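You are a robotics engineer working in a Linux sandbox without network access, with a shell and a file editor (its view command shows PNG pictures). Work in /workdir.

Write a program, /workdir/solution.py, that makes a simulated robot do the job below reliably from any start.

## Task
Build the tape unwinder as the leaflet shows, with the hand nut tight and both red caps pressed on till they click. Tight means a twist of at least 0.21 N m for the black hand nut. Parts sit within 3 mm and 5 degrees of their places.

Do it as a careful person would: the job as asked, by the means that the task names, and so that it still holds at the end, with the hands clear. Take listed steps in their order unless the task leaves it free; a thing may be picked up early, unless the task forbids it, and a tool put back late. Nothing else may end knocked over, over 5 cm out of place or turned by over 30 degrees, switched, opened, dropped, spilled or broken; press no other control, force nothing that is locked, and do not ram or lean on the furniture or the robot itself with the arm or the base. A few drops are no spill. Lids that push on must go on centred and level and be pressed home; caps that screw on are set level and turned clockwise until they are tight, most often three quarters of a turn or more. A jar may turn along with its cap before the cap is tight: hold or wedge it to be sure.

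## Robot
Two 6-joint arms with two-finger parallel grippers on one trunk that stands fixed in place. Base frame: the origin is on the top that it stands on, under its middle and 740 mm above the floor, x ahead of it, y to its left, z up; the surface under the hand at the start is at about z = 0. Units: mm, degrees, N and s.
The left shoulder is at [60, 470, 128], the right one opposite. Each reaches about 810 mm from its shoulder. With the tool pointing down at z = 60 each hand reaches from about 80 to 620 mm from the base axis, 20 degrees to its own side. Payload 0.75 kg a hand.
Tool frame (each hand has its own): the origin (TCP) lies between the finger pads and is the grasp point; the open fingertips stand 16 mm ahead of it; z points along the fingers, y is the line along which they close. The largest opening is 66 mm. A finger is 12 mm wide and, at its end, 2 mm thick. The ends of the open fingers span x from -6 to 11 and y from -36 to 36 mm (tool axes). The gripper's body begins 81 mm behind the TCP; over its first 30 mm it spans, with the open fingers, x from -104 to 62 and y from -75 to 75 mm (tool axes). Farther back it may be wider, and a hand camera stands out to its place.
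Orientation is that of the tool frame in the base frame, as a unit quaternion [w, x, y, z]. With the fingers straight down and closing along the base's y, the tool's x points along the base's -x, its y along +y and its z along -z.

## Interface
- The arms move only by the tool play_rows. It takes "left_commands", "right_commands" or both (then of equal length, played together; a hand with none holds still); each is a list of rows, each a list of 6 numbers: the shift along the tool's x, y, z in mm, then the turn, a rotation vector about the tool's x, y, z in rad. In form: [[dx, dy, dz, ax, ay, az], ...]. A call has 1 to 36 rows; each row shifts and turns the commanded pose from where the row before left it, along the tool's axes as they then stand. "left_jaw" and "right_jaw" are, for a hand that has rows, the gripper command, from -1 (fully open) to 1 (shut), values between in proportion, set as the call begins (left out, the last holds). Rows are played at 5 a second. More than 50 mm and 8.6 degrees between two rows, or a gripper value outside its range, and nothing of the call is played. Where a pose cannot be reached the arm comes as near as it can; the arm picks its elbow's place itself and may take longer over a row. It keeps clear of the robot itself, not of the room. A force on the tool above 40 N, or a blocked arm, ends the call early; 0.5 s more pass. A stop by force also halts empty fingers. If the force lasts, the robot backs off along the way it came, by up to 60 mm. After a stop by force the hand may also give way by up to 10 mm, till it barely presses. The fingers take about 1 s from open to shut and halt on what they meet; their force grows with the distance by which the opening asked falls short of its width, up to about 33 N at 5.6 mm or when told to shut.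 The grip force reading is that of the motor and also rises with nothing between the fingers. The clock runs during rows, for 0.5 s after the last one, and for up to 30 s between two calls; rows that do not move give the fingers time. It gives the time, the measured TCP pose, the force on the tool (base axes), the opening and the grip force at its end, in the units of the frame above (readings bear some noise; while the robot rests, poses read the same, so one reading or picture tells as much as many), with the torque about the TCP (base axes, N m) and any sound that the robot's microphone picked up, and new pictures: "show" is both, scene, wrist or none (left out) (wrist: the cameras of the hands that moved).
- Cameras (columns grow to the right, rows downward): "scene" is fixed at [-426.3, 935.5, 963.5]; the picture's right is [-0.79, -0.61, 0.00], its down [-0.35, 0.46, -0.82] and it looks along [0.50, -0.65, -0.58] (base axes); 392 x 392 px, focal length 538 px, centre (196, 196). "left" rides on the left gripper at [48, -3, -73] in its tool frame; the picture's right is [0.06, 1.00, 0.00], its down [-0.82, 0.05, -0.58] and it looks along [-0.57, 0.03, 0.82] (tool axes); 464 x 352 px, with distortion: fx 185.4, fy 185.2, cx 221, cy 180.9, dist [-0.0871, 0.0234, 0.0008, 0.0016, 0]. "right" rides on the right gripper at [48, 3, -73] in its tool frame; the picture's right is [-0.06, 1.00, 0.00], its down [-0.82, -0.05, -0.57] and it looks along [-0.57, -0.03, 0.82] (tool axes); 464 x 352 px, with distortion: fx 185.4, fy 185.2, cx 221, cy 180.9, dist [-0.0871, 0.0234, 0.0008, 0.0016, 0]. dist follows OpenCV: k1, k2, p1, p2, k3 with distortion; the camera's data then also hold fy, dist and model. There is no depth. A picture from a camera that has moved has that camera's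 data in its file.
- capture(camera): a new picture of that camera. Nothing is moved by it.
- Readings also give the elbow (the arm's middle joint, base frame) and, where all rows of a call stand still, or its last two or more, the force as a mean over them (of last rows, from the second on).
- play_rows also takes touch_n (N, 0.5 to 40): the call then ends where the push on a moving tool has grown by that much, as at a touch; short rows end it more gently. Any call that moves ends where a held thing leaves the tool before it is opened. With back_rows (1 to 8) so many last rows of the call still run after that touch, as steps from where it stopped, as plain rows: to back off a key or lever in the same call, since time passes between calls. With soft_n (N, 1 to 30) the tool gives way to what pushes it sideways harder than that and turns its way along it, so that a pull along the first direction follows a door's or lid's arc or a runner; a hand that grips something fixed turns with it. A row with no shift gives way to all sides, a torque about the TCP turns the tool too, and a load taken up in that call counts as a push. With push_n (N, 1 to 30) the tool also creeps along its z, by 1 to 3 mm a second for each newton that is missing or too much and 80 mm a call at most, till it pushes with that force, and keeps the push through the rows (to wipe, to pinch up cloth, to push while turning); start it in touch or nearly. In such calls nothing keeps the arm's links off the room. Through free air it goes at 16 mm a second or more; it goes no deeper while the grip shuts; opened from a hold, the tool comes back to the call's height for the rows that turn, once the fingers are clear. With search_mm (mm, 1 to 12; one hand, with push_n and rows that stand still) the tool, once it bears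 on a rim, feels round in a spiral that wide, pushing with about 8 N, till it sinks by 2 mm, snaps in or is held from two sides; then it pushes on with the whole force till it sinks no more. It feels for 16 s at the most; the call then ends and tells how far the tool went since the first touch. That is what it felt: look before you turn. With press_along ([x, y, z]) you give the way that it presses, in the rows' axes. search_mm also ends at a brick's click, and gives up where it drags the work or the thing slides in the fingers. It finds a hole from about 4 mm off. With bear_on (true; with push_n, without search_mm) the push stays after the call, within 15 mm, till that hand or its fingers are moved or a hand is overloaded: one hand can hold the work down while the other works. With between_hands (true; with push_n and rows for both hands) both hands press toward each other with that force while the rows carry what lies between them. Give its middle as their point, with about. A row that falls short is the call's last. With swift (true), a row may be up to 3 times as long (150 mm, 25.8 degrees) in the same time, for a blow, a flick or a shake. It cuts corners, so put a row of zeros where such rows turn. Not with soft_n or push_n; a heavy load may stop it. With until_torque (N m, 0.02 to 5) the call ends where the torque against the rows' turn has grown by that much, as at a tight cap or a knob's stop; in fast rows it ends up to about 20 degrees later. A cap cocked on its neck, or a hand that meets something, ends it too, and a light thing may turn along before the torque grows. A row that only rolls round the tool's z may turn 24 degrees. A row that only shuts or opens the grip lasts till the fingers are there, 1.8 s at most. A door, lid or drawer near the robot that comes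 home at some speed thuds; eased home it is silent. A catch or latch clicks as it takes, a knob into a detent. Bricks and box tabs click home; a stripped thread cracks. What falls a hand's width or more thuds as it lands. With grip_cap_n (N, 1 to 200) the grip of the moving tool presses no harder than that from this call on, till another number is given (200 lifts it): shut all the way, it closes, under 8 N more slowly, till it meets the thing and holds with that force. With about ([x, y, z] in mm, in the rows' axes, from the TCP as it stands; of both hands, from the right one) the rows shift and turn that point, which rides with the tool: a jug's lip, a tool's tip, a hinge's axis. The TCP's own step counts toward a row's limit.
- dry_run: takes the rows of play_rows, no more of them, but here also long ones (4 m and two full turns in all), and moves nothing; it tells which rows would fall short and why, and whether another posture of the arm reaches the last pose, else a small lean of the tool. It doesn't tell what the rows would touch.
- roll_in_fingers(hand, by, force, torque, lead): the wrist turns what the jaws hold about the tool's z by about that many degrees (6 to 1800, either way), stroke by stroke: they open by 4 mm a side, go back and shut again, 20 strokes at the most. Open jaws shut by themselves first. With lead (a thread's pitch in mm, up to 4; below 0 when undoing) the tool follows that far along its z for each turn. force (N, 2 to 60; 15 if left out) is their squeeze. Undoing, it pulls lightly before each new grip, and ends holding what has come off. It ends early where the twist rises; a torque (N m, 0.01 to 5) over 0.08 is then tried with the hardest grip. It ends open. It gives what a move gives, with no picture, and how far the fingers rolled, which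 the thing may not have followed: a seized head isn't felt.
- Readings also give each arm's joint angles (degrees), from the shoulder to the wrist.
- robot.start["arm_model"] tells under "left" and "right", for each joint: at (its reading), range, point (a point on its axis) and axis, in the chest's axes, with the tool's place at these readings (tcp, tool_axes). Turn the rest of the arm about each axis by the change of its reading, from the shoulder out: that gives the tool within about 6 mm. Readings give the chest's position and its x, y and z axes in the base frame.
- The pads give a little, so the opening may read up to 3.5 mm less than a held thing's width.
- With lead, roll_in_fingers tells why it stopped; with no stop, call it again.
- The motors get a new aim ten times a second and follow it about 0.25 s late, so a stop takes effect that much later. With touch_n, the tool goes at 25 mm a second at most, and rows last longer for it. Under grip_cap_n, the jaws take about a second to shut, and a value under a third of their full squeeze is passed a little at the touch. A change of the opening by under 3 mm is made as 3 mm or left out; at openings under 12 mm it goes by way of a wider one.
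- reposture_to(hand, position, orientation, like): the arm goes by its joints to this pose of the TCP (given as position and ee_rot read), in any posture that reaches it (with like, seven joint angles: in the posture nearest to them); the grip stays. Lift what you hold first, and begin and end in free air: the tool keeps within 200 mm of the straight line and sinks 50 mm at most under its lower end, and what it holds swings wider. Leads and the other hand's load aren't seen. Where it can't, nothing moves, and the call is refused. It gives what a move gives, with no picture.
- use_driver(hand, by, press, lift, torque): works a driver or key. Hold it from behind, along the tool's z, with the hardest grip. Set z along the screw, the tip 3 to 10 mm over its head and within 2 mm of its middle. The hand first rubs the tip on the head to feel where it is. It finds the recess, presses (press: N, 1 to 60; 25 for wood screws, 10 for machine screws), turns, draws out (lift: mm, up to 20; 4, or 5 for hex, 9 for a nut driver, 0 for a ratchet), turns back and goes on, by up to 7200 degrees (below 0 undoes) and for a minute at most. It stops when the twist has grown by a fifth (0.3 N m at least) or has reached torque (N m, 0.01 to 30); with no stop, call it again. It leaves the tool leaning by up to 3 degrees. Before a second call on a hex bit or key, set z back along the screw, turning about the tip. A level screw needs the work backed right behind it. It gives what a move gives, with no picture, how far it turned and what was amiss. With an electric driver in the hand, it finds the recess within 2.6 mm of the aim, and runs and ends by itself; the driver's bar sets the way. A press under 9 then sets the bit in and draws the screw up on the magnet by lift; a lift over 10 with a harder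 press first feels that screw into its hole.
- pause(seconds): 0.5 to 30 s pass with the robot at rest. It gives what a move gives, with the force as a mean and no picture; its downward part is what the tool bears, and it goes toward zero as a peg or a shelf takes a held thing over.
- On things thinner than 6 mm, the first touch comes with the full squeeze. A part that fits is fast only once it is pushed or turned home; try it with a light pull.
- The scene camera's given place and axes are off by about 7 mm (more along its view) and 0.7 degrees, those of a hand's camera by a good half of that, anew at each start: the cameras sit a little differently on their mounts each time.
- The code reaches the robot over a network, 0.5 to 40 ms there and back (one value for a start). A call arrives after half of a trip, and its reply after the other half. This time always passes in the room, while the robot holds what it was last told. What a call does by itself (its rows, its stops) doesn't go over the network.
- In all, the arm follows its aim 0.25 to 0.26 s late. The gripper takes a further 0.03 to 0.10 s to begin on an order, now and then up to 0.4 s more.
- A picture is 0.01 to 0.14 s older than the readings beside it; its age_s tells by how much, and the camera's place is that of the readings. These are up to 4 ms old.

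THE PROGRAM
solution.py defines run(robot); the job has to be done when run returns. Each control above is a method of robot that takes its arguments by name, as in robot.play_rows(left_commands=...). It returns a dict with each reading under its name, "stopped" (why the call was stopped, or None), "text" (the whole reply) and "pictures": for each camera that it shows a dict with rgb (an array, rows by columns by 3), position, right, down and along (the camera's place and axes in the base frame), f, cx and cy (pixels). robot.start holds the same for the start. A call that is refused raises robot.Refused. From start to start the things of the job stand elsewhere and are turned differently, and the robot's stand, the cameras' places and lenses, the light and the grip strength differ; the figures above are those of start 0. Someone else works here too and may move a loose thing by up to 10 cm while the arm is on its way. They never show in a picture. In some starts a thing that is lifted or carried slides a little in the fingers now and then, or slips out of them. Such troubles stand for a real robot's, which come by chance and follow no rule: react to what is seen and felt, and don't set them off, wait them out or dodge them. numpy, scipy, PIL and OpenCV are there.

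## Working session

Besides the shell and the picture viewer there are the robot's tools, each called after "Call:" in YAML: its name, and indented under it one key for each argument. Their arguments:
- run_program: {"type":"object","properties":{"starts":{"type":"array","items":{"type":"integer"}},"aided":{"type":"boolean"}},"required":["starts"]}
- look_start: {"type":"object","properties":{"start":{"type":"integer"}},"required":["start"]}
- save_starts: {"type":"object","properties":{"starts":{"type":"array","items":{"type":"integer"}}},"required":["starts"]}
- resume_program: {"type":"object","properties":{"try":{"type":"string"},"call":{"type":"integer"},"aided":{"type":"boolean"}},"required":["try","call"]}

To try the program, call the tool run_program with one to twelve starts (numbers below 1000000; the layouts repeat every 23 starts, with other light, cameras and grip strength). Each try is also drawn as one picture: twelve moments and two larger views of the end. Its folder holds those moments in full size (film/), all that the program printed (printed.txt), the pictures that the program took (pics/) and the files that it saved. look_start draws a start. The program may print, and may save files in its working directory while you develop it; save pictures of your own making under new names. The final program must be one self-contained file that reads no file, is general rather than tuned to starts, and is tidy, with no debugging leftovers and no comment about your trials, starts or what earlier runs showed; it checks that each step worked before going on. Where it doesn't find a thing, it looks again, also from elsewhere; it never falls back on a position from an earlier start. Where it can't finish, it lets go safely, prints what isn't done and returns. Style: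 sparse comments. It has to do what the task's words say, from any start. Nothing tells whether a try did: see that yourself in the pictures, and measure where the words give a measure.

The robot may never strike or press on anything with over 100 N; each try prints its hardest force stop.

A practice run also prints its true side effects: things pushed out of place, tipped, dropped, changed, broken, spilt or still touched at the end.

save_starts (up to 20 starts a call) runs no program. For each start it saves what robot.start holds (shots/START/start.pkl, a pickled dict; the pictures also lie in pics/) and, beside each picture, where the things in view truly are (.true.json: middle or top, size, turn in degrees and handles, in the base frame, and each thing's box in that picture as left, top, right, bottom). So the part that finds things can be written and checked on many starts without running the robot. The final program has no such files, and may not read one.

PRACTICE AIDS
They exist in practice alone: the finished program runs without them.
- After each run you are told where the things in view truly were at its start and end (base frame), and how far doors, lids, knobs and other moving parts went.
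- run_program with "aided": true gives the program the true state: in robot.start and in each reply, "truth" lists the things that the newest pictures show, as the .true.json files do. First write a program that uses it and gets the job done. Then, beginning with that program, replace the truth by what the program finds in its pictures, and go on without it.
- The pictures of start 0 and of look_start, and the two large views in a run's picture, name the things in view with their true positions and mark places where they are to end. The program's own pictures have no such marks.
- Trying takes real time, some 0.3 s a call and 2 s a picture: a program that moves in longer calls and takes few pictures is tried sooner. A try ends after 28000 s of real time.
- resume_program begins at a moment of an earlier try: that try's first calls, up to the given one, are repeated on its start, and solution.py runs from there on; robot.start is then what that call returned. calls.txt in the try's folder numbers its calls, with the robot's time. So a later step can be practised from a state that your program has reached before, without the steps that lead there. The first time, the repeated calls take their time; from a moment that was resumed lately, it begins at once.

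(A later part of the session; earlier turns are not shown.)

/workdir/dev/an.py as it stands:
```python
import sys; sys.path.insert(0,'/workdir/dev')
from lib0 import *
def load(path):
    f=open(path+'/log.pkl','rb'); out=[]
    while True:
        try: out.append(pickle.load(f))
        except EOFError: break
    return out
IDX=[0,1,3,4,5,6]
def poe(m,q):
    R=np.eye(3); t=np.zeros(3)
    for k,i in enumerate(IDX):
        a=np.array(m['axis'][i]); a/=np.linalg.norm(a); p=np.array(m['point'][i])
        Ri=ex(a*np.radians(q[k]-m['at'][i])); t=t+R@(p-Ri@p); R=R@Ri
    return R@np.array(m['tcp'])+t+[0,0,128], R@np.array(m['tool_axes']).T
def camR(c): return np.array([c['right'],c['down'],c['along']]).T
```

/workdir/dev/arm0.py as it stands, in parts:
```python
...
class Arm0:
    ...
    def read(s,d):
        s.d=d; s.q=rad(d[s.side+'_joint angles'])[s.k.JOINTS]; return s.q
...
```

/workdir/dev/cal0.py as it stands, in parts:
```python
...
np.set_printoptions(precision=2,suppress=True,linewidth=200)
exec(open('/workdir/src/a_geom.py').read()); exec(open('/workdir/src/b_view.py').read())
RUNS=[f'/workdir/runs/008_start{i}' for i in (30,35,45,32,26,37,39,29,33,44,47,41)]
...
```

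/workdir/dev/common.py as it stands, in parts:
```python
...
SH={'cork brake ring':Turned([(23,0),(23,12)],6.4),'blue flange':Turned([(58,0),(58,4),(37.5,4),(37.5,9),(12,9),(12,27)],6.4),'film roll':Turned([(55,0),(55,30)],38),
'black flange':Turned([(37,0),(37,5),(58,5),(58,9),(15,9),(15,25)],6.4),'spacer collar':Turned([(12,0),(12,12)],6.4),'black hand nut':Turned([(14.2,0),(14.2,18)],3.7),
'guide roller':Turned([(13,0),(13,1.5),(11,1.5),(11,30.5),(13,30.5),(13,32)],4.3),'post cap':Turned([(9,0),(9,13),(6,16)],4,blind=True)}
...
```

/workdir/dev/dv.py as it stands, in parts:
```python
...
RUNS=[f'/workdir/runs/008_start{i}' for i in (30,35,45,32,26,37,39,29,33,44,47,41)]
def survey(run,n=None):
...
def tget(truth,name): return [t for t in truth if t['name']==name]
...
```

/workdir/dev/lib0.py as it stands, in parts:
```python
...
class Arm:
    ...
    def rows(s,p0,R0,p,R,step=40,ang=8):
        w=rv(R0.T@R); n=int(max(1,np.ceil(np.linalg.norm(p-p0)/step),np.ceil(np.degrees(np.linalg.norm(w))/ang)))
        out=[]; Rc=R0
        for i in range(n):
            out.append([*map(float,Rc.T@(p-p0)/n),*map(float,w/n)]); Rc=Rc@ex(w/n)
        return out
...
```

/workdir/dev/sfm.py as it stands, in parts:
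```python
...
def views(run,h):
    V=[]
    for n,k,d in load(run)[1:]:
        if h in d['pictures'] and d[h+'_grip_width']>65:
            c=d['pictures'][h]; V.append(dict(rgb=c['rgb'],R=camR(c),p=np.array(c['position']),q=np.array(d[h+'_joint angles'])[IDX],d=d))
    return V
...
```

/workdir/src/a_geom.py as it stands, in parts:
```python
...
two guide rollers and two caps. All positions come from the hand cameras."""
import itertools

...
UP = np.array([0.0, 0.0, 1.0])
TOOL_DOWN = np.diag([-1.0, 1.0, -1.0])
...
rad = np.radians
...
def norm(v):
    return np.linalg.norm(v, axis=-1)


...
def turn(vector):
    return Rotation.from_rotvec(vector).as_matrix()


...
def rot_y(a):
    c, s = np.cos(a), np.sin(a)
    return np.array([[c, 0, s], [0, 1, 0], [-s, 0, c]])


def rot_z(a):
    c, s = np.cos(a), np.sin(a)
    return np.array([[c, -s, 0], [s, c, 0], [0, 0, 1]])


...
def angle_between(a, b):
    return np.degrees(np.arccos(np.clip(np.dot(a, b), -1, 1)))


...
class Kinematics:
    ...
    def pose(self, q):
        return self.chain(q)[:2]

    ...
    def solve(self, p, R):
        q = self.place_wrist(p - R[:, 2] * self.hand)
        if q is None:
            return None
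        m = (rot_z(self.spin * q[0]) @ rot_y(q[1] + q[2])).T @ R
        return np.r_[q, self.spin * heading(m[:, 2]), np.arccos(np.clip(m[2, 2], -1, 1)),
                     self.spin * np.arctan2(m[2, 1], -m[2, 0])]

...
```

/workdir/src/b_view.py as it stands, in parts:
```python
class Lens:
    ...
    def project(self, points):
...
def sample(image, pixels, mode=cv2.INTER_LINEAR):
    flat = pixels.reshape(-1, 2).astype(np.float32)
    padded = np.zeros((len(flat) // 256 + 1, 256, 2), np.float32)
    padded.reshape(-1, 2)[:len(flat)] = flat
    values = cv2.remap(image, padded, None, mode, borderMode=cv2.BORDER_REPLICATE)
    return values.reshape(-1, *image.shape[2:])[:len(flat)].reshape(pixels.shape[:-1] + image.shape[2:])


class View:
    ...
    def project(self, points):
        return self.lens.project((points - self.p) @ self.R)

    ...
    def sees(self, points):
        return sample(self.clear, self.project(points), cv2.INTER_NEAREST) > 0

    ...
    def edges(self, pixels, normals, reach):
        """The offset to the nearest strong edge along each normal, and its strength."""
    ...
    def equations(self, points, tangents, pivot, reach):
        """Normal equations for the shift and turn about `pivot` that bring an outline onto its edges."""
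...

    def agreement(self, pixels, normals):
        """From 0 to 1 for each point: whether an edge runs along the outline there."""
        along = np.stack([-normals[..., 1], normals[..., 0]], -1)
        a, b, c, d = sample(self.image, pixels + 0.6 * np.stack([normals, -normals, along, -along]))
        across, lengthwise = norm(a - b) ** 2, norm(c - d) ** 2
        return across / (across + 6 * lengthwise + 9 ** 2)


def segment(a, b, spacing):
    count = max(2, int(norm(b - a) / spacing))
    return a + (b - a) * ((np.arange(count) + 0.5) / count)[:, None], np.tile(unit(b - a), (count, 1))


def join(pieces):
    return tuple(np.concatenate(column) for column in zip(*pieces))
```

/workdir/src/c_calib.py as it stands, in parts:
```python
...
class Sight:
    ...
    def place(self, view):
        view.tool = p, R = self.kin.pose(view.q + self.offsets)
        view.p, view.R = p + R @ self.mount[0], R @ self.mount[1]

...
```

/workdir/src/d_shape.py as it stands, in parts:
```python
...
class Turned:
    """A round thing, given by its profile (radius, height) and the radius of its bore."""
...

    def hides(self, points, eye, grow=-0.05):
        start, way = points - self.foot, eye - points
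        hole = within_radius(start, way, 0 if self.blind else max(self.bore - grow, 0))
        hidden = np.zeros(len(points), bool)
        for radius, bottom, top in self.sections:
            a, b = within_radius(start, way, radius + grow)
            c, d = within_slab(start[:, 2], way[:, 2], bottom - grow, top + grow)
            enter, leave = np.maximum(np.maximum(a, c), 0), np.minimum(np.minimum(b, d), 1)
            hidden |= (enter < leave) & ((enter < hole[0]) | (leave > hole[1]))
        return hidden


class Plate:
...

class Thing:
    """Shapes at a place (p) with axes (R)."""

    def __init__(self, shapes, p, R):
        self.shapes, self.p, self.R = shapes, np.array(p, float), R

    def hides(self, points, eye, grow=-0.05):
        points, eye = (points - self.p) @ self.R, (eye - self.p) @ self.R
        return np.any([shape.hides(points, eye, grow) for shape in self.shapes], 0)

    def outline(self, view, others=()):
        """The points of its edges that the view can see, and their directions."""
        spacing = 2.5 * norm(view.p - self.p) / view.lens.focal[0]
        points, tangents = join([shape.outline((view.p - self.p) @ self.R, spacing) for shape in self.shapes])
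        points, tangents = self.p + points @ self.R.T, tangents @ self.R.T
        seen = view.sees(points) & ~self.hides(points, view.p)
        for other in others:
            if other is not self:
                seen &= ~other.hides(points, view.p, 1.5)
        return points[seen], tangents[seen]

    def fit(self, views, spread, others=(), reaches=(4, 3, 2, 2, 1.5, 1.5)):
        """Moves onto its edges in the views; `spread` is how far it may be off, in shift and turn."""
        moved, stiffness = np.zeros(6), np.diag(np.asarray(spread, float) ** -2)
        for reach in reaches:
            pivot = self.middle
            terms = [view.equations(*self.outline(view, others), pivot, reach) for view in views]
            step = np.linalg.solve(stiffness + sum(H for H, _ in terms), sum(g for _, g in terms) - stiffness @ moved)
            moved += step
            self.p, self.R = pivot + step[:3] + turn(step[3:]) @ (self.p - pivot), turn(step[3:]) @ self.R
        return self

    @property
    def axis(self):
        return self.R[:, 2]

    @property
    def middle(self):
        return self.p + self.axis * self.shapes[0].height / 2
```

View /tmp/m.png

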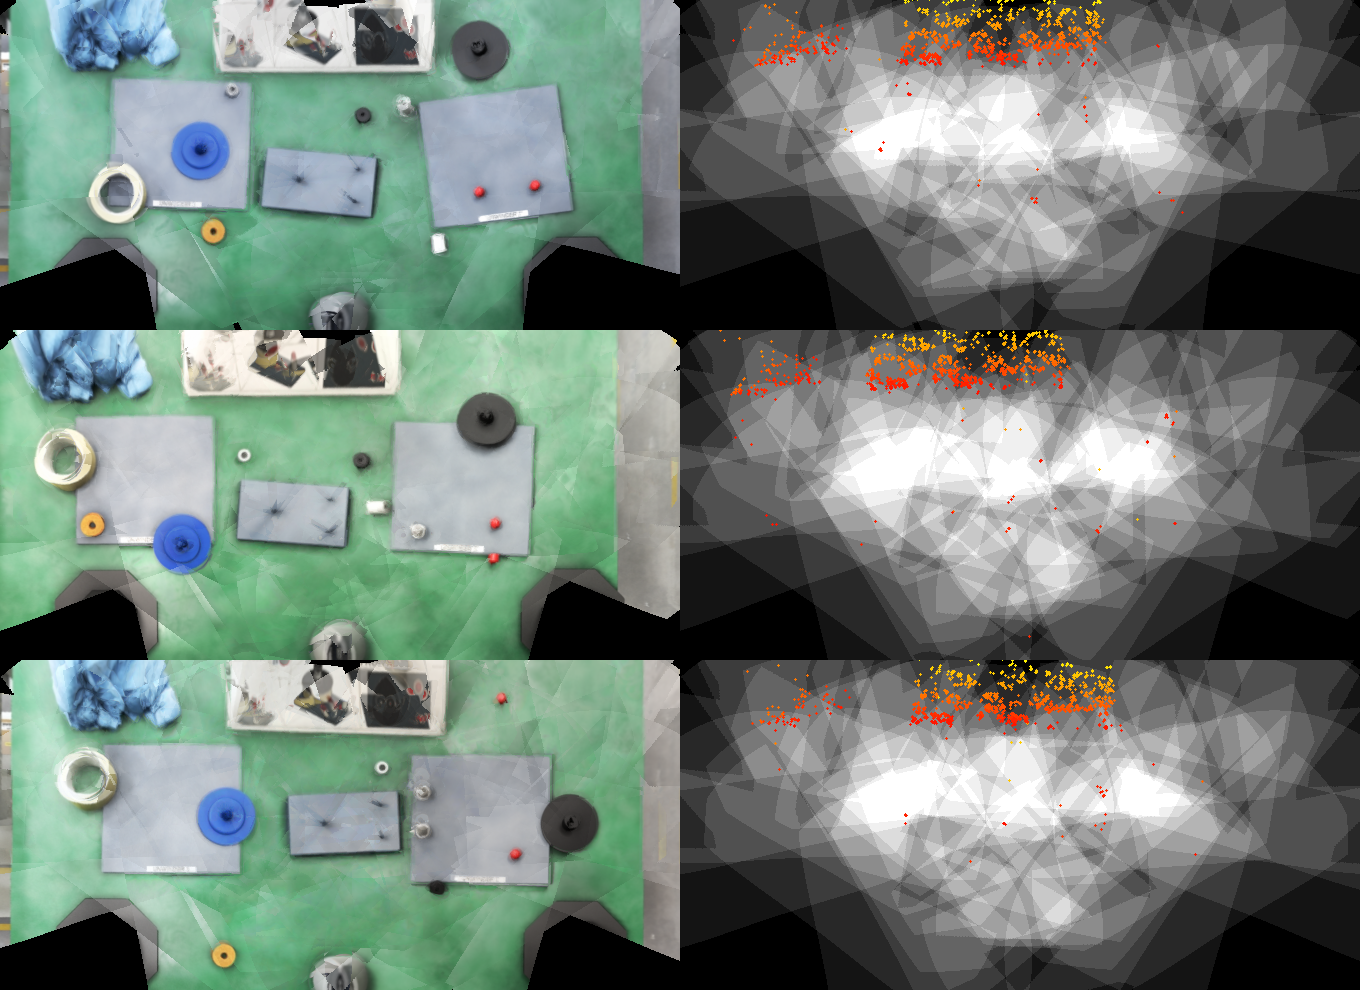

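```bash
cd /workdir && cat > /tmp/t10.py <<'E'
exec(open('/workdir/dev/dv.py').read())
L=load('/workdir/runs/011_start0')
for i,(n,k,d) in enumerate(L):
    for t in d.get('truth',[]):
        if 'nut' in t['name'] and i>100 and i<215: print(i,d['time'],t['centre'],d['right_position'],list(d['pictures']))
E
python3 /tmp/t10.py
```

```text
101 244.9 [272.0, -307.0, 17.0] [324.5, -469.7, 263.1] []
102 247.4 [272.0, -307.0, 17.0] [324.5, -469.8, 263.1] []
103 249.9 [272.0, -307.0, 17.0] [324.5, -469.8, 263.1] []
104 250.7 [272.0, -307.0, 17.0] [324.5, -469.8, 263.1] ['left']
105 252.4 [272.0, -307.0, 17.0] [324.6, -469.8, 263.1] []
106 254.2 [272.0, -307.0, 17.0] [324.6, -469.8, 263.1] []
107 255.9 [272.0, -307.0, 17.0] [324.6, -469.8, 263.1] []
108 257.7 [272.0, -307.0, 17.0] [324.6, -469.8, 263.1] []
109 259.4 [272.0, -307.0, 17.0] [324.6, -469.8, 263.0] []
110 261.1 [272.0, -307.0, 17.0] [324.6, -469.8, 263.0] []
111 261.9 [272.0, -307.0, 17.0] [324.6, -469.8, 263.0] ['left']
112 263.4 [272.0, -307.0, 17.0] [324.6, -469.8, 263.0] []
113 265.2 [272.0, -307.0, 17.0] [324.6, -469.8, 263.0] ['left']
114 270.0 [272.0, -307.0, 17.0] [324.6, -469.8, 263.0] []
115 272.7 [272.0, -307.0, 17.0] [431.8, -406.3, 121.5] ['right']
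116 276.1 [272.0, -307.0, 17.0] [431.8, -446.8, 117.5] ['right']
117 278.8 [272.0, -307.0, 17.0] [467.1, -422.8, 126.1] ['right']
118 280.2 [272.0, -307.0, 17.0] [456.3, -422.6, 76.2] []
119 282.8 [272.0, -307.0, 17.0] [454.3, -425.6, 54.8] []
120 285.3 [272.0, -307.0, 17.0] [454.1, -423.7, 56.7] []
121 287.4 [272.0, -307.0, 17.0] [453.8, -422.3, 36.2] []
122 289.8 [272.0, -307.0, 17.0] [453.7, -422.2, 36.0] []
123 292.1 [272.0, -307.0, 17.0] [448.6, -422.2, 72.1] ['right']
124 297.1 [272.0, -307.0, 17.0] [305.4, 12.9, 156.2] []
125 299.6 [272.0, -307.0, 17.0] [304.1, 11.9, 133.7] []
126 302.2 [272.0, -307.0, 17.0] [303.5, 12.5, 138.4] []
127 304.7 [272.0, -307.0, 17.0] [304.1, 13.0, 141.4] []
128 307.2 [272.0, -307.0, 17.0] [305.2, 12.1, 142.7] []
129 309.8 [272.0, -307.0, 17.0] [304.5, 12.1, 142.8] []
130 310.5 [272.0, -307.0, 17.0] [304.5, 12.1, 142.9] ['right']
131 312.3 [272.0, -307.0, 17.0] [304.9, 12.7, 135.4] []
132 314.0 [272.0, -307.0, 17.0] [305.0, 12.4, 125.2] []
133 315.8 [272.0, -307.0, 17.0] [305.1, 12.4, 117.1] []
134 317.5 [272.0, -307.0, 17.0] [304.7, 12.6, 110.9] []
135 319.3 [272.0, -307.0, 17.0] [304.6, 12.4, 110.6] []
136 320.0 [272.0, -307.0, 17.0] [304.5, 12.4, 110.6] ['right']
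137 321.6 [272.0, -307.0, 17.0] [305.7, 12.8, 108.6] []
138 323.1 [272.0, -307.0, 17.0] [305.3, 11.3, 128.5] ['right']
139 324.3 [272.0, -307.0, 17.0] [305.4, 11.4, 128.9] []
140 328.2 [272.0, -307.0, 17.0] [393.7, -135.6, 89.9] ['right']
141 332.2 [272.0, -307.0, 17.0] [410.7, -155.8, 82.6] ['right']
142 335.5 [272.0, -307.0, 17.0] [424.7, -128.5, 81.1] ['right']
143 336.9 [272.0, -307.0, 17.0] [410.6, -135.7, 41.2] []
144 339.4 [272.0, -307.0, 17.0] [413.4, -135.4, 46.5] []
145 342.0 [272.0, -307.0, 17.0] [411.7, -135.0, 36.1] []
146 343.9 [272.0, -307.0, 17.0] [411.6, -135.0, 18.7] []
147 346.3 [272.0, -307.0, 17.0] [411.5, -135.0, 17.9] []
148 348.6 [272.0, -307.0, 17.0] [407.8, -137.6, 51.0] ['right']
149 351.8 [272.0, -307.0, 17.0] [302.6, 15.9, 163.9] []
150 354.3 [272.0, -307.0, 17.0] [299.9, 13.5, 126.2] []
151 356.9 [272.0, -307.0, 17.0] [309.7, 9.0, 125.8] []
152 359.4 [272.0, -307.0, 17.0] [307.4, 10.3, 132.3] []
153 361.9 [272.0, -307.0, 17.0] [305.4, 12.0, 136.3] []
154 364.5 [272.0, -307.0, 17.0] [305.6, 11.4, 129.1] []
155 367.0 [272.0, -307.0, 17.0] [304.4, 12.1, 130.2] []
156 367.8 [272.0, -307.0, 17.0] [304.4, 12.0, 130.2] ['right']
157 369.5 [272.0, -307.0, 17.0] [304.9, 12.9, 122.4] []
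158 371.3 [272.0, -307.0, 17.0] [305.1, 13.3, 115.4] []
159 373.0 [272.0, -307.0, 17.0] [305.3, 13.5, 107.6] []
160 374.8 [272.0, -307.0, 17.0] [305.1, 13.0, 98.8] []
161 376.3 [272.0, -307.0, 17.0] [305.1, 13.0, 98.7] []
162 377.0 [272.0, -307.0, 17.0] [305.0, 13.0, 98.7] ['right']
163 379.1 [272.0, -307.0, 17.0] [304.9, 12.0, 99.4] []
164 381.0 [272.0, -307.0, 17.0] [304.8, 12.2, 131.0] ['right']
165 382.2 [272.0, -307.0, 17.0] [304.9, 12.3, 131.1] []
166 386.3 [272.0, -307.0, 17.0] [253.9, -301.9, 96.0] ['right']
167 390.3 [272.0, -307.0, 17.0] [271.4, -326.5, 95.4] ['right']
168 393.0 [272.0, -307.0, 17.0] [287.6, -295.9, 94.6] ['right']
169 394.4 [254.0, -373.0, 17.0] [272.5, -304.0, 62.1] []
170 397.0 [254.0, -373.0, 17.0] [272.5, -300.2, 48.3] []
171 399.5 [254.0, -373.0, 17.0] [272.3, -303.2, 48.1] []
172 401.4 [254.0, -373.0, 17.0] [272.8, -304.5, 28.1] []
173 404.2 [254.0, -373.0, 17.0] [272.5, -305.1, 26.6] []
174 406.5 [254.0, -373.0, 17.0] [270.1, -306.8, 71.3] ['right']
175 410.5 [254.0, -373.0, 17.0] [304.5, 12.0, 152.4] []
176 413.0 [254.0, -373.0, 17.0] [303.3, 10.7, 123.9] []
177 415.6 [254.0, -373.0, 17.0] [303.9, 9.7, 125.9] []
178 418.1 [254.0, -373.0, 17.0] [303.9, 9.5, 130.2] []
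179 420.6 [254.0, -373.0, 17.0] [302.9, 10.2, 131.2] []
180 421.4 [254.0, -373.0, 17.0] [302.9, 10.1, 131.3] ['right']
181 423.2 [254.0, -373.0, 17.0] [303.7, 9.6, 123.7] []
182 424.9 [254.0, -373.0, 17.0] [303.8, 9.7, 123.6] []
183 425.6 [254.0, -373.0, 17.0] [303.8, 9.6, 123.6] ['right']
184 427.7 [254.0, -373.0, 17.0] [303.8, 9.6, 123.7] []
185 429.8 [254.0, -373.0, 17.0] [303.7, 9.6, 123.7] []
186 431.5 [254.0, -373.0, 17.0] [305.1, 8.2, 125.8] []
187 432.6 [254.0, -373.0, 17.0] [304.3, 7.6, 130.1] ['right']
188 433.8 [254.0, -373.0, 17.0] [304.3, 7.7, 130.3] []
189 437.3 [254.0, -373.0, 17.0] [193.5, -191.3, 95.5] ['right']
190 441.1 [254.0, -373.0, 17.0] [219.3, -204.8, 94.3] ['right']
191 443.9 [254.0, -373.0, 17.0] [221.4, -175.1, 91.1] ['right']
192 445.0 [254.0, -373.0, 17.0] [210.5, -183.9, 65.7] []
193 447.6 [254.0, -373.0, 17.0] [209.0, -183.7, 56.2] []
194 450.1 [254.0, -373.0, 17.0] [211.1, -185.5, 53.9] []
195 452.2 [254.0, -373.0, 17.0] [212.2, -184.6, 34.6] []
196 454.8 [254.0, -373.0, 17.0] [212.6, -184.8, 34.4] []
197 457.1 [254.0, -373.0, 17.0] [209.8, -189.3, 74.3] ['right']
198 460.1 [254.0, -373.0, 17.0] [338.9, -99.1, 120.3] []
199 462.6 [254.0, -373.0, 17.0] [333.2, -101.7, 97.5] []
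200 465.2 [254.0, -373.0, 17.0] [336.0, -103.9, 95.3] []
201 467.7 [254.0, -373.0, 17.0] [335.5, -103.7, 95.4] []
202 470.3 [254.0, -373.0, 17.0] [334.8, -103.0, 94.2] []
203 472.8 [254.0, -373.0, 17.0] [335.6, -104.2, 93.5] []
204 475.3 [254.0, -373.0, 17.0] [336.3, -103.2, 95.0] []
205 477.9 [254.0, -373.0, 17.0] [336.1, -102.7, 96.6] []
206 480.4 [254.0, -373.0, 17.0] [334.7, -102.5, 95.9] []
207 483.0 [254.0, -373.0, 17.0] [335.5, -103.7, 94.9] []
208 485.5 [254.0, -373.0, 17.0] [335.7, -103.4, 95.0] []
209 486.2 [254.0, -373.0, 17.0] [335.7, -103.4, 94.9] ['right']
210 488.0 [254.0, -373.0, 17.0] [335.8, -103.1, 88.2] []
211 489.8 [254.0, -373.0, 17.0] [336.2, -103.0, 79.6] []
212 491.5 [254.0, -373.0, 17.0] [335.9, -103.1, 72.3] []
213 493.2 [254.0, -373.0, 17.0] [335.6, -103.1, 64.6] []
214 495.0 [254.0, -373.0, 17.0] [335.3, -103.2, 55.7] []
```

```bash
cd /workdir && cat > src/f_find.py <<'E'


class Mosaic:
    """What most views see on a level plane, as a map with x along its rows."""
    STEP = 2.0

    def __init__(self, views, low, high, height):
        x, y = np.meshgrid(*(np.arange(a, b, self.STEP) for a, b in zip(low, high)), indexing="ij")
        self.points = np.stack([x, y, np.full_like(x, height)], -1)
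        layers = np.full((len(views) + 1,) + self.points.shape, 255, np.uint8)
        self.count = np.zeros(x.shape, int)
        for view, layer in zip(views, layers):
            near = np.nonzero(norm(self.points - view.p) < 420)
            pixels = view.project(self.points[near])
            clear = sample(view.clear, pixels, cv2.INTER_NEAREST) > 0
            seen = tuple(index[clear] for index in near)
            layer[seen] = sample(view.rgb, pixels[clear])
            self.count[seen] += 1
        layers.sort(0)
        middles = np.stack([np.maximum(self.count - 1, 0) // 2, self.count // 2])[..., None]
        self.colour = np.take_along_axis(layers, middles, 0).mean(0).astype(np.float32)
E
cat > /tmp/t11.py <<'E'
exec(open('/workdir/dev/dv.py').read()); exec(open('/workdir/dev/common.py').read())
import collections
D=collections.defaultdict(list)
for run in RUNS:
    S,V,C,truth=survey(run); t0=time.time()
    for t in truth:
        n=t['name']; c=np.array(t['centre'])
        if n in SH:
            r={'cork brake ring':15,'blue flange':45,'film roll':47,'black flange':40,'spacer collar':9,'black hand nut':9,'guide roller':8,'post cap':3}[n]
            z=c[2]+{'blue flange':-9,'black flange':-3}.get(n,SH[n].height/2)
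            M=Mosaic(V,c[:2]-80,c[:2]+80,z); d=norm(M.points[...,:2]-c[:2])
            a=np.median(M.colour[abs(d-r)<2.5],0); b=np.median(M.colour[(abs(d-SH[n].radius-10)<4)&(M.count>0)],0)
            D[n].append(np.r_[a/a.sum(),a.mean(),a.mean()/b.mean()])
        elif 'board' in n or 'shirt' in n or 'base' in n:
            M=Mosaic(V,c[:2]-40,c[:2]+40,12); a=np.median(M.colour[M.count>0],0); D[n].append(np.r_[a/a.sum(),a.mean(),0])
    M=Mosaic(V,[60,-100],[120,100],0); a=np.median(M.colour[M.count>0],0); D['table'].append(np.r_[a/a.sum(),a.mean(),0])
for n,v in D.items(): print(f'{n:20s}',np.min(v,0),np.median(v,0),np.max(v,0))
t0=time.time(); M=Mosaic(V,[0,-680],[640,680],14); print(time.time()-t0)
E
python3 /tmp/t11.py
```

```text
unwinder base        [  0.3    0.33   0.35 126.83   0.  ] [  0.32   0.33   0.35 175.92   0.  ] [  0.33   0.34   0.37 188.83   0.  ]
cork brake ring      [  0.4    0.33   0.16 117.67   1.  ] [  0.47   0.35   0.18 165.     1.06] [  0.51   0.37   0.24 196.     1.35]
blue flange          [ 0.16  0.28  0.49 98.83  0.7 ] [  0.19   0.29   0.52 137.29   0.83] [  0.2    0.31   0.55 155.58   0.97]
film roll            [  0.33   0.34   0.3  214.     1.38] [  0.34   0.34   0.32 242.08   1.74] [  0.35   0.35   0.33 251.17   2.16]
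black flange         [ 0.32  0.32  0.31 49.83  0.35] [ 0.34  0.33  0.33 74.83  0.53] [  0.36   0.34   0.35 110.67   0.59]
spacer collar        [  0.3    0.33   0.32 104.17   0.71] [  0.32   0.34   0.34 187.38   1.28] [  0.33   0.38   0.35 236.25   1.7 ]
guide roller         [  0.33   0.33   0.32 187.75   1.27] [  0.33   0.33   0.33 247.17   1.69] [  0.35   0.35   0.34 254.     2.12]
black hand nut       [ 0.32  0.32  0.31 42.    0.35] [ 0.33  0.33  0.33 71.38  0.59] [  0.35   0.35   0.35 105.75   0.62]
post cap             [ 0.35  0.18  0.16 95.42  0.7 ] [  0.52   0.24   0.24 147.46   0.9 ] [  0.66   0.35   0.33 214.67   1.28]
roller kit board     [  0.3    0.32   0.33 133.     0.  ] [  0.32   0.33   0.34 177.83   0.  ] [  0.34   0.34   0.37 205.67   0.  ]
flange kit board     [  0.2    0.3    0.34 139.33   0.  ] [  0.32   0.33   0.35 194.08   0.  ] [  0.33   0.34   0.5  209.17   0.  ]
anti-static t-shirt  [  0.22   0.33   0.41 115.17   0.  ] [  0.23   0.34   0.43 144.58   0.  ] [  0.25   0.34   0.44 165.5    0.  ]
table                [ 0.25  0.42  0.29 97.    0.  ] [  0.26   0.43   0.31 120.58   0.  ] [  0.28   0.44   0.33 141.17   0.  ]
0.4545743465423584
```

```bash
cd /workdir && python3 - <<'E'
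exec(open('/workdir/dev/dv.py').read())
L=load('/workdir/runs/012_start0')
for n,k,d in L:
    if 'heard' in d['text']: print([ (a,b) for a,b in d.items() if 'heard' in a or 'sound' in a])
print(L[216][2]['text'])
E
python3 - <<'E'
s=open('/workdir/src/d_shape.py').read()
i=s.index('class Thing:')
s=s[:i]+'''class Thing:
    """Shapes at a place (p) with axes (R)."""

    def __init__(self, shapes, p, R, kind=None):
        self.shapes, self.p, self.R, self.kind = shapes, np.array(p, float), R, kind

    @property
    def axis(self):
        return self.R[:, 2]

    @property
    def middle(self):
        return self.p + self.axis * self.shapes[0].height / 2

    def at(self, p, R):
        return Thing(self.shapes, p, R, self.kind)

    def hides(self, points, eye, grow=-0.05):
        points, eye = (points - self.p) @ self.R, (eye - self.p) @ self.R
        return np.any([shape.hides(points, eye, grow) for shape in self.shapes], 0)

    def covers(self, points, grow):
        """Whether the points lie in it or under it."""
        return self.hides(points, points + 500 * UP, grow)

    def outline(self, view, others=()):
        """The points of its edges that the view can see, and their directions."""
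        spacing = 2.5 * norm(view.p - self.p) / view.lens.focal[0]
        points, tangents = join([shape.outline((view.p - self.p) @ self.R, spacing) for shape in self.shapes])
        points, tangents = self.p + points @ self.R.T, tangents @ self.R.T
        seen = view.sees(points) & ~self.hides(points, view.p)
        for other in others:
            seen &= ~other.hides(points, view.p, 1.0)
        return points[seen], tangents[seen]

    def fitted(self, views, spread, others=(), reaches=(4, 3, 2, 2, 1.5, 1.5)):
        """Itself, moved onto its edges in the views; `spread` is how far it may be off, in shift and turn."""
        thing, moved, stiffness = self, np.zeros(6), np.diag(np.asarray(spread, float) ** -2)
        for reach in reaches:
            pivot = thing.middle
            terms = [view.equations(*thing.outline(view, others), pivot, reach) for view in views]
            step = np.linalg.solve(stiffness + sum(H for H, _ in terms), sum(g for _, g in terms) - stiffness @ moved)
            moved += step
            thing = thing.at(pivot + step[:3] + turn(step[3:]) @ (thing.p - pivot), turn(step[3:]) @ thing.R)
        return thing

    def evidence(self, views, others=()):
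        """For each visible point of its outline, from 0 to 1: whether the picture has an edge there."""
        return np.concatenate([[]] + [view.agreement(*self.outline(view, others)) for view in views])

    def score(self, views, others=()):
        evidence = self.evidence(views, others)
        return evidence.sum() / (len(evidence) + 10)
'''
s=s.replace('''    def hides(self, points, eye, grow=-0.05):
        start, way''','''    def hides(self, points, eye, grow):
        start, way''').replace('''    def hides(self, points, eye, grow=-0.05):
        enter''','''    def hides(self, points, eye, grow):
        enter''')
open('/workdir/src/d_shape.py','w').write(s)
s=open('/workdir/src/b_view.py').read()
i=s.index('    def agreement('); j=s.index('def segment')
s=s[:i]+'''    def agreement(self, points, tangents):
        """From 0 to 1 for each point of an outline: whether an edge peaks there and runs along it."""
        if len(points) < 4:
            return np.zeros(0)
        pixels, normals, _ = self.outline(points, tangents)
        offset, strength = self.edges(pixels, normals, 1.5)
        along = np.c_[-normals[:, 1], normals[:, 0]]
        pixels = pixels + normals * offset[:, None]
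        lengthwise = norm(sample(self.image, pixels + along / 2) - sample(self.image, pixels - along / 2))
        return strength ** 2 / (strength ** 2 + 8 * lengthwise ** 2 + 6 ** 2) * np.exp(-0.5 * (offset / 0.8) ** 2)


'''+s[j:]
open('/workdir/src/b_view.py','w').write(s)
E
cat > src/da_parts.py <<'E'


@dataclass(eq=False)
class Kind:
    name: str
    shape: Turned
    colour: tuple  # shares of red and green
    shade: int  # 1 if lighter than what it lies on, -1 if darker
    grip_height: float
    grip_width: float
    grip_offset: float = 0.0
    reversible: bool = True

    def at(self, p, R):
        return Thing([self.shape], p, R, self)


GREY = (0.333, 0.333)
CORK = Kind("cork ring", Turned([(23, 0), (23, 12)], 6.4), (0.47, 0.35), 0, 9, 46)
BLUE = Kind("blue flange", Turned([(58, 0), (58, 4), (37.5, 4), (37.5, 9), (12.4, 9), (12.4, 27)], 6.4),
            (0.17, 0.28), 0, 19, 25, reversible=False)
ROLL = Kind("film roll", Turned([(55, 0), (55, 30)], 37.8), (0.35, 0.345), 1, 22, 17, 46.5)
BLACK = Kind("black flange", Turned([(37, 0), (37, 5), (58, 5), (58, 9), (15.3, 9), (15.3, 25)], 6.4),
             GREY, -1, 18.5, 31, reversible=False)
SPACER = Kind("spacer collar", Turned([(12, 0), (12, 12)], 6.4), GREY, 1, 9, 24)
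NUT = Kind("hand nut", Turned([(14.2, 0), (14.2, 18)], 3.7), GREY, -1, 10.5, 29)
ROLLER = Kind("guide roller", Turned([(13, 0), (13, 1.5), (11.3, 1.5), (11.3, 30.5), (13, 30.5), (13, 32)], 4.3),
              GREY, 1, 21, 25)
CAP = Kind("red cap", Turned([(9, 0), (9, 13), (6, 16)], 4, blind=True), (0.58, 0.22), 0, 10.5, 18, reversible=False)

SPINDLE = Turned([(5.9, 0), (5.9, 74), (3.6, 74), (3.6, 94)], foot=(-40, 0, 16))
POSTS = [Turned([(3.9, 0), (3.9, 41)], foot=(75, y, 16)) for y in (32, -32)]
BASE_PLATE = Plate(219.4, 118.4, 0, 15.7)
KIT_BOARD = Plate(280, 260, 0, 8)
E
cat >> src/f_find.py <<'E'
        self.lightness = np.log(self.colour.mean(2) + 5)
        self.shares = (self.colour[..., :2] + 1) / (self.colour.sum(2, keepdims=True) + 3)
        self.not_green = np.clip((0.40 - self.shares[..., 1]) / 0.04, 0, 1)

    def offsets(self, reach):
        steps = np.arange(-int(reach / self.STEP), int(reach / self.STEP) + 1) * self.STEP
        return np.stack(np.meshgrid(steps, steps, indexing="ij"), -1)

    def mean(self, feature, window):
        """Around each cell, the mean of a feature over the seen cells of a window."""
        seen, window = (self.count > 0).astype(np.float32), (window / window.sum()).astype(np.float32)
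        total, share = (cv2.filter2D(x.astype(np.float32), -1, window, borderType=cv2.BORDER_CONSTANT)
                        for x in (feature * seen, seen))
        return np.where(share > 0.4, total / np.maximum(share, 0.4), np.nan)

    def rectangles(self, plate, yaws, free):
        """The likeliest place and turn of a grey plate on the green bench."""
        best = []
        for yaw in yaws:
            beyond = np.max(np.abs(self.offsets(norm(plate.high) + 8) @ rot_z(yaw)[:2, :2]) - plate.high[:2], -1)
            worth = (self.mean(self.not_green, (beyond < -1) & (beyond > -13))
                     - self.mean(self.not_green, (beyond > 1) & (beyond < 7)))
            worth = np.nan_to_num(worth) * free
            best.append((worth.max(), self.points.reshape(-1, 3)[worth.argmax()] * [1, 1, 0], yaw))
        return max(best, key=lambda entry: entry[0])

    def candidates(self, kind, free, count):
        """The places that look most like a part of this kind."""
        radius, distance = kind.shape.radius, norm(self.offsets(kind.shape.radius + 10))
        face = (distance < radius - 1) & (distance >= kind.shape.bore * (not kind.shape.blind))
        around = (distance > radius + 3) & (distance < radius + 10)
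        likeness = np.exp(-0.5 * (norm(self.shares - kind.colour) / (0.04 if kind.shade else 0.07)) ** 2)
        feature = likeness * (0.15 if kind.shade else 1) + kind.shade * self.lightness
        worth = self.mean(feature, face) - self.mean(feature, around)
        if kind is SPACER:
            # Bare steel may be as light as anything, so its two rims count instead.
            slope = cv2.Sobel(self.lightness, -1, 0, 1) + 1j * cv2.Sobel(self.lightness, -1, 1, 0)
            lie = slope ** 2 / (np.abs(slope) ** 2 + 0.15 ** 2)
            offsets = self.offsets(radius + 10)
            rims = (np.abs(distance - radius) < 1.5) | (np.abs(distance - kind.shape.bore) < 1.5)
            window = rims * np.exp(2j * np.arctan2(offsets[..., 1], offsets[..., 0])) / rims.sum()
            worth = worth / 2 + sum(cv2.filter2D(part(lie), -1, part(window)) for part in (np.real, np.imag))
        worth = np.nan_to_num(worth * (self.mean(likeness, face) > 0.25)) * free
        places = []
        while len(places) < count and worth.max() > 0.1:
            places.append(self.points.reshape(-1, 3)[worth.argmax()])
            worth[norm(self.points - places[-1]) < radius + 4] = 0
        return places


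def views_of(point, views, count):
    return sorted((view for view in views if view.sees(point[None])[0]), key=lambda view: norm(view.p - point))[:count]


def resolve(kind, place, ground, views, others, content=1.0):
    """Tries the ways in which a part can stand, lean or lie; returns the best score and pose."""
    radius, height = kind.shape.radius, kind.shape.height
    tilts = [0, 9, 18] if radius > 30 else [0, 20, 45, 70, 90] + ([] if kind.reversible else [110, 180])
    tried = []
    for tilt in rad(tilts):
        rise = ground + radius * np.sin(tilt) + height / 2 * abs(np.cos(tilt))
        for yaw in np.linspace(0, 2 * np.pi, 1 if np.sin(tilt) < 0.1 else 6 if tilt < 0.5 else 12, endpoint=False):
            R = rot_z(yaw) @ rot_y(tilt)
            guess = kind.at(np.r_[place[:2], rise] - R[:, 2] * height / 2, R)
            part = guess.fitted(views[:3], [4, 4, 4, 0.2, 0.2, 0.2], others, (6, 4, 3))
            tried.append((part.score(views[:3], others), part))
        if max(score for score, _ in tried) > content:
            break
    tried.sort(key=lambda entry: -entry[0])
    parts = [part.fitted(views, [3, 3, 3, 0.2, 0.2, 0.2], others, (3, 2, 2, 1.5)) for _, part in tried[:4]]
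    score, part = max(((part.score(views, others), part) for part in parts), key=lambda entry: entry[0])
    if kind.reversible and part.axis[2] < 0:
        part = part.at(part.p + part.axis * height, part.R @ TOOL_DOWN)
    return score, part
E
sed -i 's/^import itertools$/import itertools\nfrom dataclasses import dataclass/' src/a_geom.py
cat > /tmp/t12.py <<'E'
exec(open('/workdir/dev/dv.py').read())
NAMES={'cork brake ring':CORK,'blue flange':BLUE,'film roll':ROLL,'black flange':BLACK,'spacer collar':SPACER,'black hand nut':NUT,'guide roller':ROLLER,'post cap':CAP}
for run in RUNS[int(sys.argv[1]):int(sys.argv[2])]:
    S,V,C,truth=survey(run); t0=time.time()
    M=Mosaic(V,[0,-700],[700,700],14)
    w,p,yaw=M.rectangles(BASE_PLATE,rad(np.arange(0,180,3)),1)
    b=tget(truth,'unwinder base')[0]; print(run,round(w,2),p-b['centre'],np.degrees(yaw)-b['yaw']-180,round(time.time()-t0,1))
    free=np.ones(M.count.shape,bool)
    for k in range(2):
        w,p,yaw=M.rectangles(KIT_BOARD,rad(np.arange(0,180,3)),free); free&=norm(M.points-p)>200
        b=min([t for t in truth if 'board' in t['name']],key=lambda t:norm(p-t['centre'])); print('  board',round(w,2),p-b['centre'],np.degrees(yaw)-b['yaw']-180,round(time.time()-t0,1))
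    Ms={14:M,22:Mosaic(V,[0,-700],[700,700],22),34:Mosaic(V,[0,-700],[700,700],34)}
    for name,kind in NAMES.items():
        M=Ms[{ROLL:34,ROLLER:34,NUT:22,CAP:22}.get(kind,14)]; out=[]
        for pl in M.candidates(kind,1,5):
            T=tget(truth,name); t=min(T,key=lambda t:norm((pl-t['centre'])[:2])); d=norm((pl-t['centre'])[:2])
            t0=time.time(); vs=views_of(pl,V,6); sc,part=resolve(kind,pl,4,vs,[],0.62)
            out.append(f"*{d:.0f} {sc:.2f} e{norm(part.middle-t['centre']):.0f} {angle_between(part.axis,UP):.0f}/{t['tilt']} n{len(vs)} {time.time()-t0:.1f}s" if d<12 else f'({sc:.2f})')
        print(f'  {name:16s}',' | '.join(out))
E
time python3 /tmp/t12.py 0 3
```

```text
[('heard', 'snap')]
[('heard', 'snap')]
time: 522.6
left_position: [325.5, 469.6, 262.7]
left_ee_rot: [0.003, -0.009, 1.0, 0.002]
left_wrist_force: [0.5, 0.3, -0.2]
left_moment: [0.0, -0.01, 0.01]
left_grip_width: 24.8
left_grip_force: 0.0
left_joint angles: [0.3, -17.6, 0.0, 101.8, -0.3, 95.5, 1.2]
left_elbow: [26.1, 470.0, 432.0]
right_position: [302.5, 8.2, 125.0]
right_ee_rot: [-0.01, 0.691, 0.722, -0.013]
right_wrist_force: [-0.3, -1.3, 1.0]
right_moment: [0.24, -0.13, 0.02]
right_grip_width: 28.5
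right_grip_force: 17.1
right_joint angles: [62.5, 40.5, 0.0, 48.2, 1.6, 92.4, 150.0]
right_elbow: [171.1, -257.0, 316.9]
chest position: [0.1, -0.2, 127.9]
chest axes: [[1.0, 0.0, 0.0], [0.0, 1.0, 0.0], [0.0, 0.0, 1.0]]
fingers rolled: 166.0
strokes: 5
stopped: the arm has no room for the strokes
/workdir/runs/008_start30 0.62 [ -85. -705.  -55.] -84.0 2.9
  board 0.65 [ 1. -1. -4.] -1.0 4.7
  board 0.58 [ 0.  2. -4.] -1.0 6.6
  cork brake ring  *3 0.74 e3 1/0 n6 0.0s | (0.41) | (0.48) | (0.37) | (0.23)
  blue flange      *3 0.68 e3 0/0 n6 0.3s | (0.13) | (0.14) | (0.15)
  film roll        *4 0.75 e3 8/8 n4 0.0s | (0.10) | (0.12) | (0.12) | (0.14)
  black flange     (0.18) | *4 0.70 e2 0/0 n6 0.3s | (0.13) | (0.16) | (0.09)
  spacer collar    *6 0.64 e3 10/0 n6 0.4s | (0.23) | (0.21) | (0.31) | (0.27)
  black hand nut   (0.19) | (0.16) | (0.25) | (0.23) | (0.30)
  guide roller     *0 0.70 e2 0/0 n6 0.0s | *3 0.42 e3 87/90 n6 0.6s | (0.16) | (0.15) | (0.17)
  post cap         *3 0.66 e3 1/0 n6 0.0s | *1 0.68 e2 2/0 n6 0.5s | (0.13) | (0.15) | (0.15)
/workdir/runs/008_start35 0.7 [ -1.   4. -55.] -1.0 2.8
  board 0.65 [-5.  2. -4.] 0.0 4.6
  board 0.64 [-2.  5. -4.] -1.0 6.5
  cork brake ring  *3 0.69 e3 1/0 n6 0.0s | (0.17) | (0.26) | (0.21) | (0.17)
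  blue flange      *1 0.70 e2 8/8 n6 0.1s | (0.16) | (0.17) | (0.16)
  film roll        *4 0.71 e4 7/7 n6 0.0s | (0.14) | (0.10) | (0.12) | (0.23)
  black flange     (0.18) | *7 0.33 e6 3/11 n6 0.3s | (0.29) | (0.16) | (0.21)
  spacer collar    *3 0.72 e2 0/0 n6 0.0s | (0.17) | (0.27) | (0.23) | (0.37)
  black hand nut   (0.25) | (0.28) | (0.18) | (0.29) | (0.32)
  guide roller     (0.22) | (0.21) | (0.20) | (0.28) | (0.14)
  post cap         *5 0.32 e4 93/90 n6 0.5s | *7 0.65 e5 2/0 n6 0.5s | (0.22) | (0.17)
/workdir/runs/008_start45 0.62 [-173. -660.  -55.] -93.0 3.1
  board 0.66 [-1. -2. -4.] 0.0 5.2
  board 0.56 [ 291. -244.   -4.] 87.0 7.1
  cork brake ring  *1 0.71 e1 1/0 n5 0.0s | (0.55) | (0.43) | (0.27) | (0.30)
  blue flange      *3 0.68 e3 0/0 n6 0.1s | (0.15) | (0.17) | (0.16)
  film roll        *2 0.75 e3 5/6 n6 0.0s | (0.10) | (0.14) | (0.26) | (0.12)
  black flange     *9 0.73 e6 2/2 n6 0.0s | (0.18) | (0.17) | (0.24) | (0.23)
  spacer collar    *5 0.74 e4 1/0 n6 0.0s | (0.29) | (0.15) | (0.25) | (0.15)
  black hand nut   (0.22) | (0.16) | *6 0.32 e7 39/49 n6 0.4s | (0.21) | (0.17)
  guide roller     (0.22) | *2 0.67 e4 2/0 n6 0.6s | (0.16) | (0.20) | (0.26)
  post cap         *5 0.65 e5 1/0 n6 0.0s | (0.21) | (0.32) | (0.15)
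real	1m2.015s
user	1m1.930s
sys	0m0.252s
```

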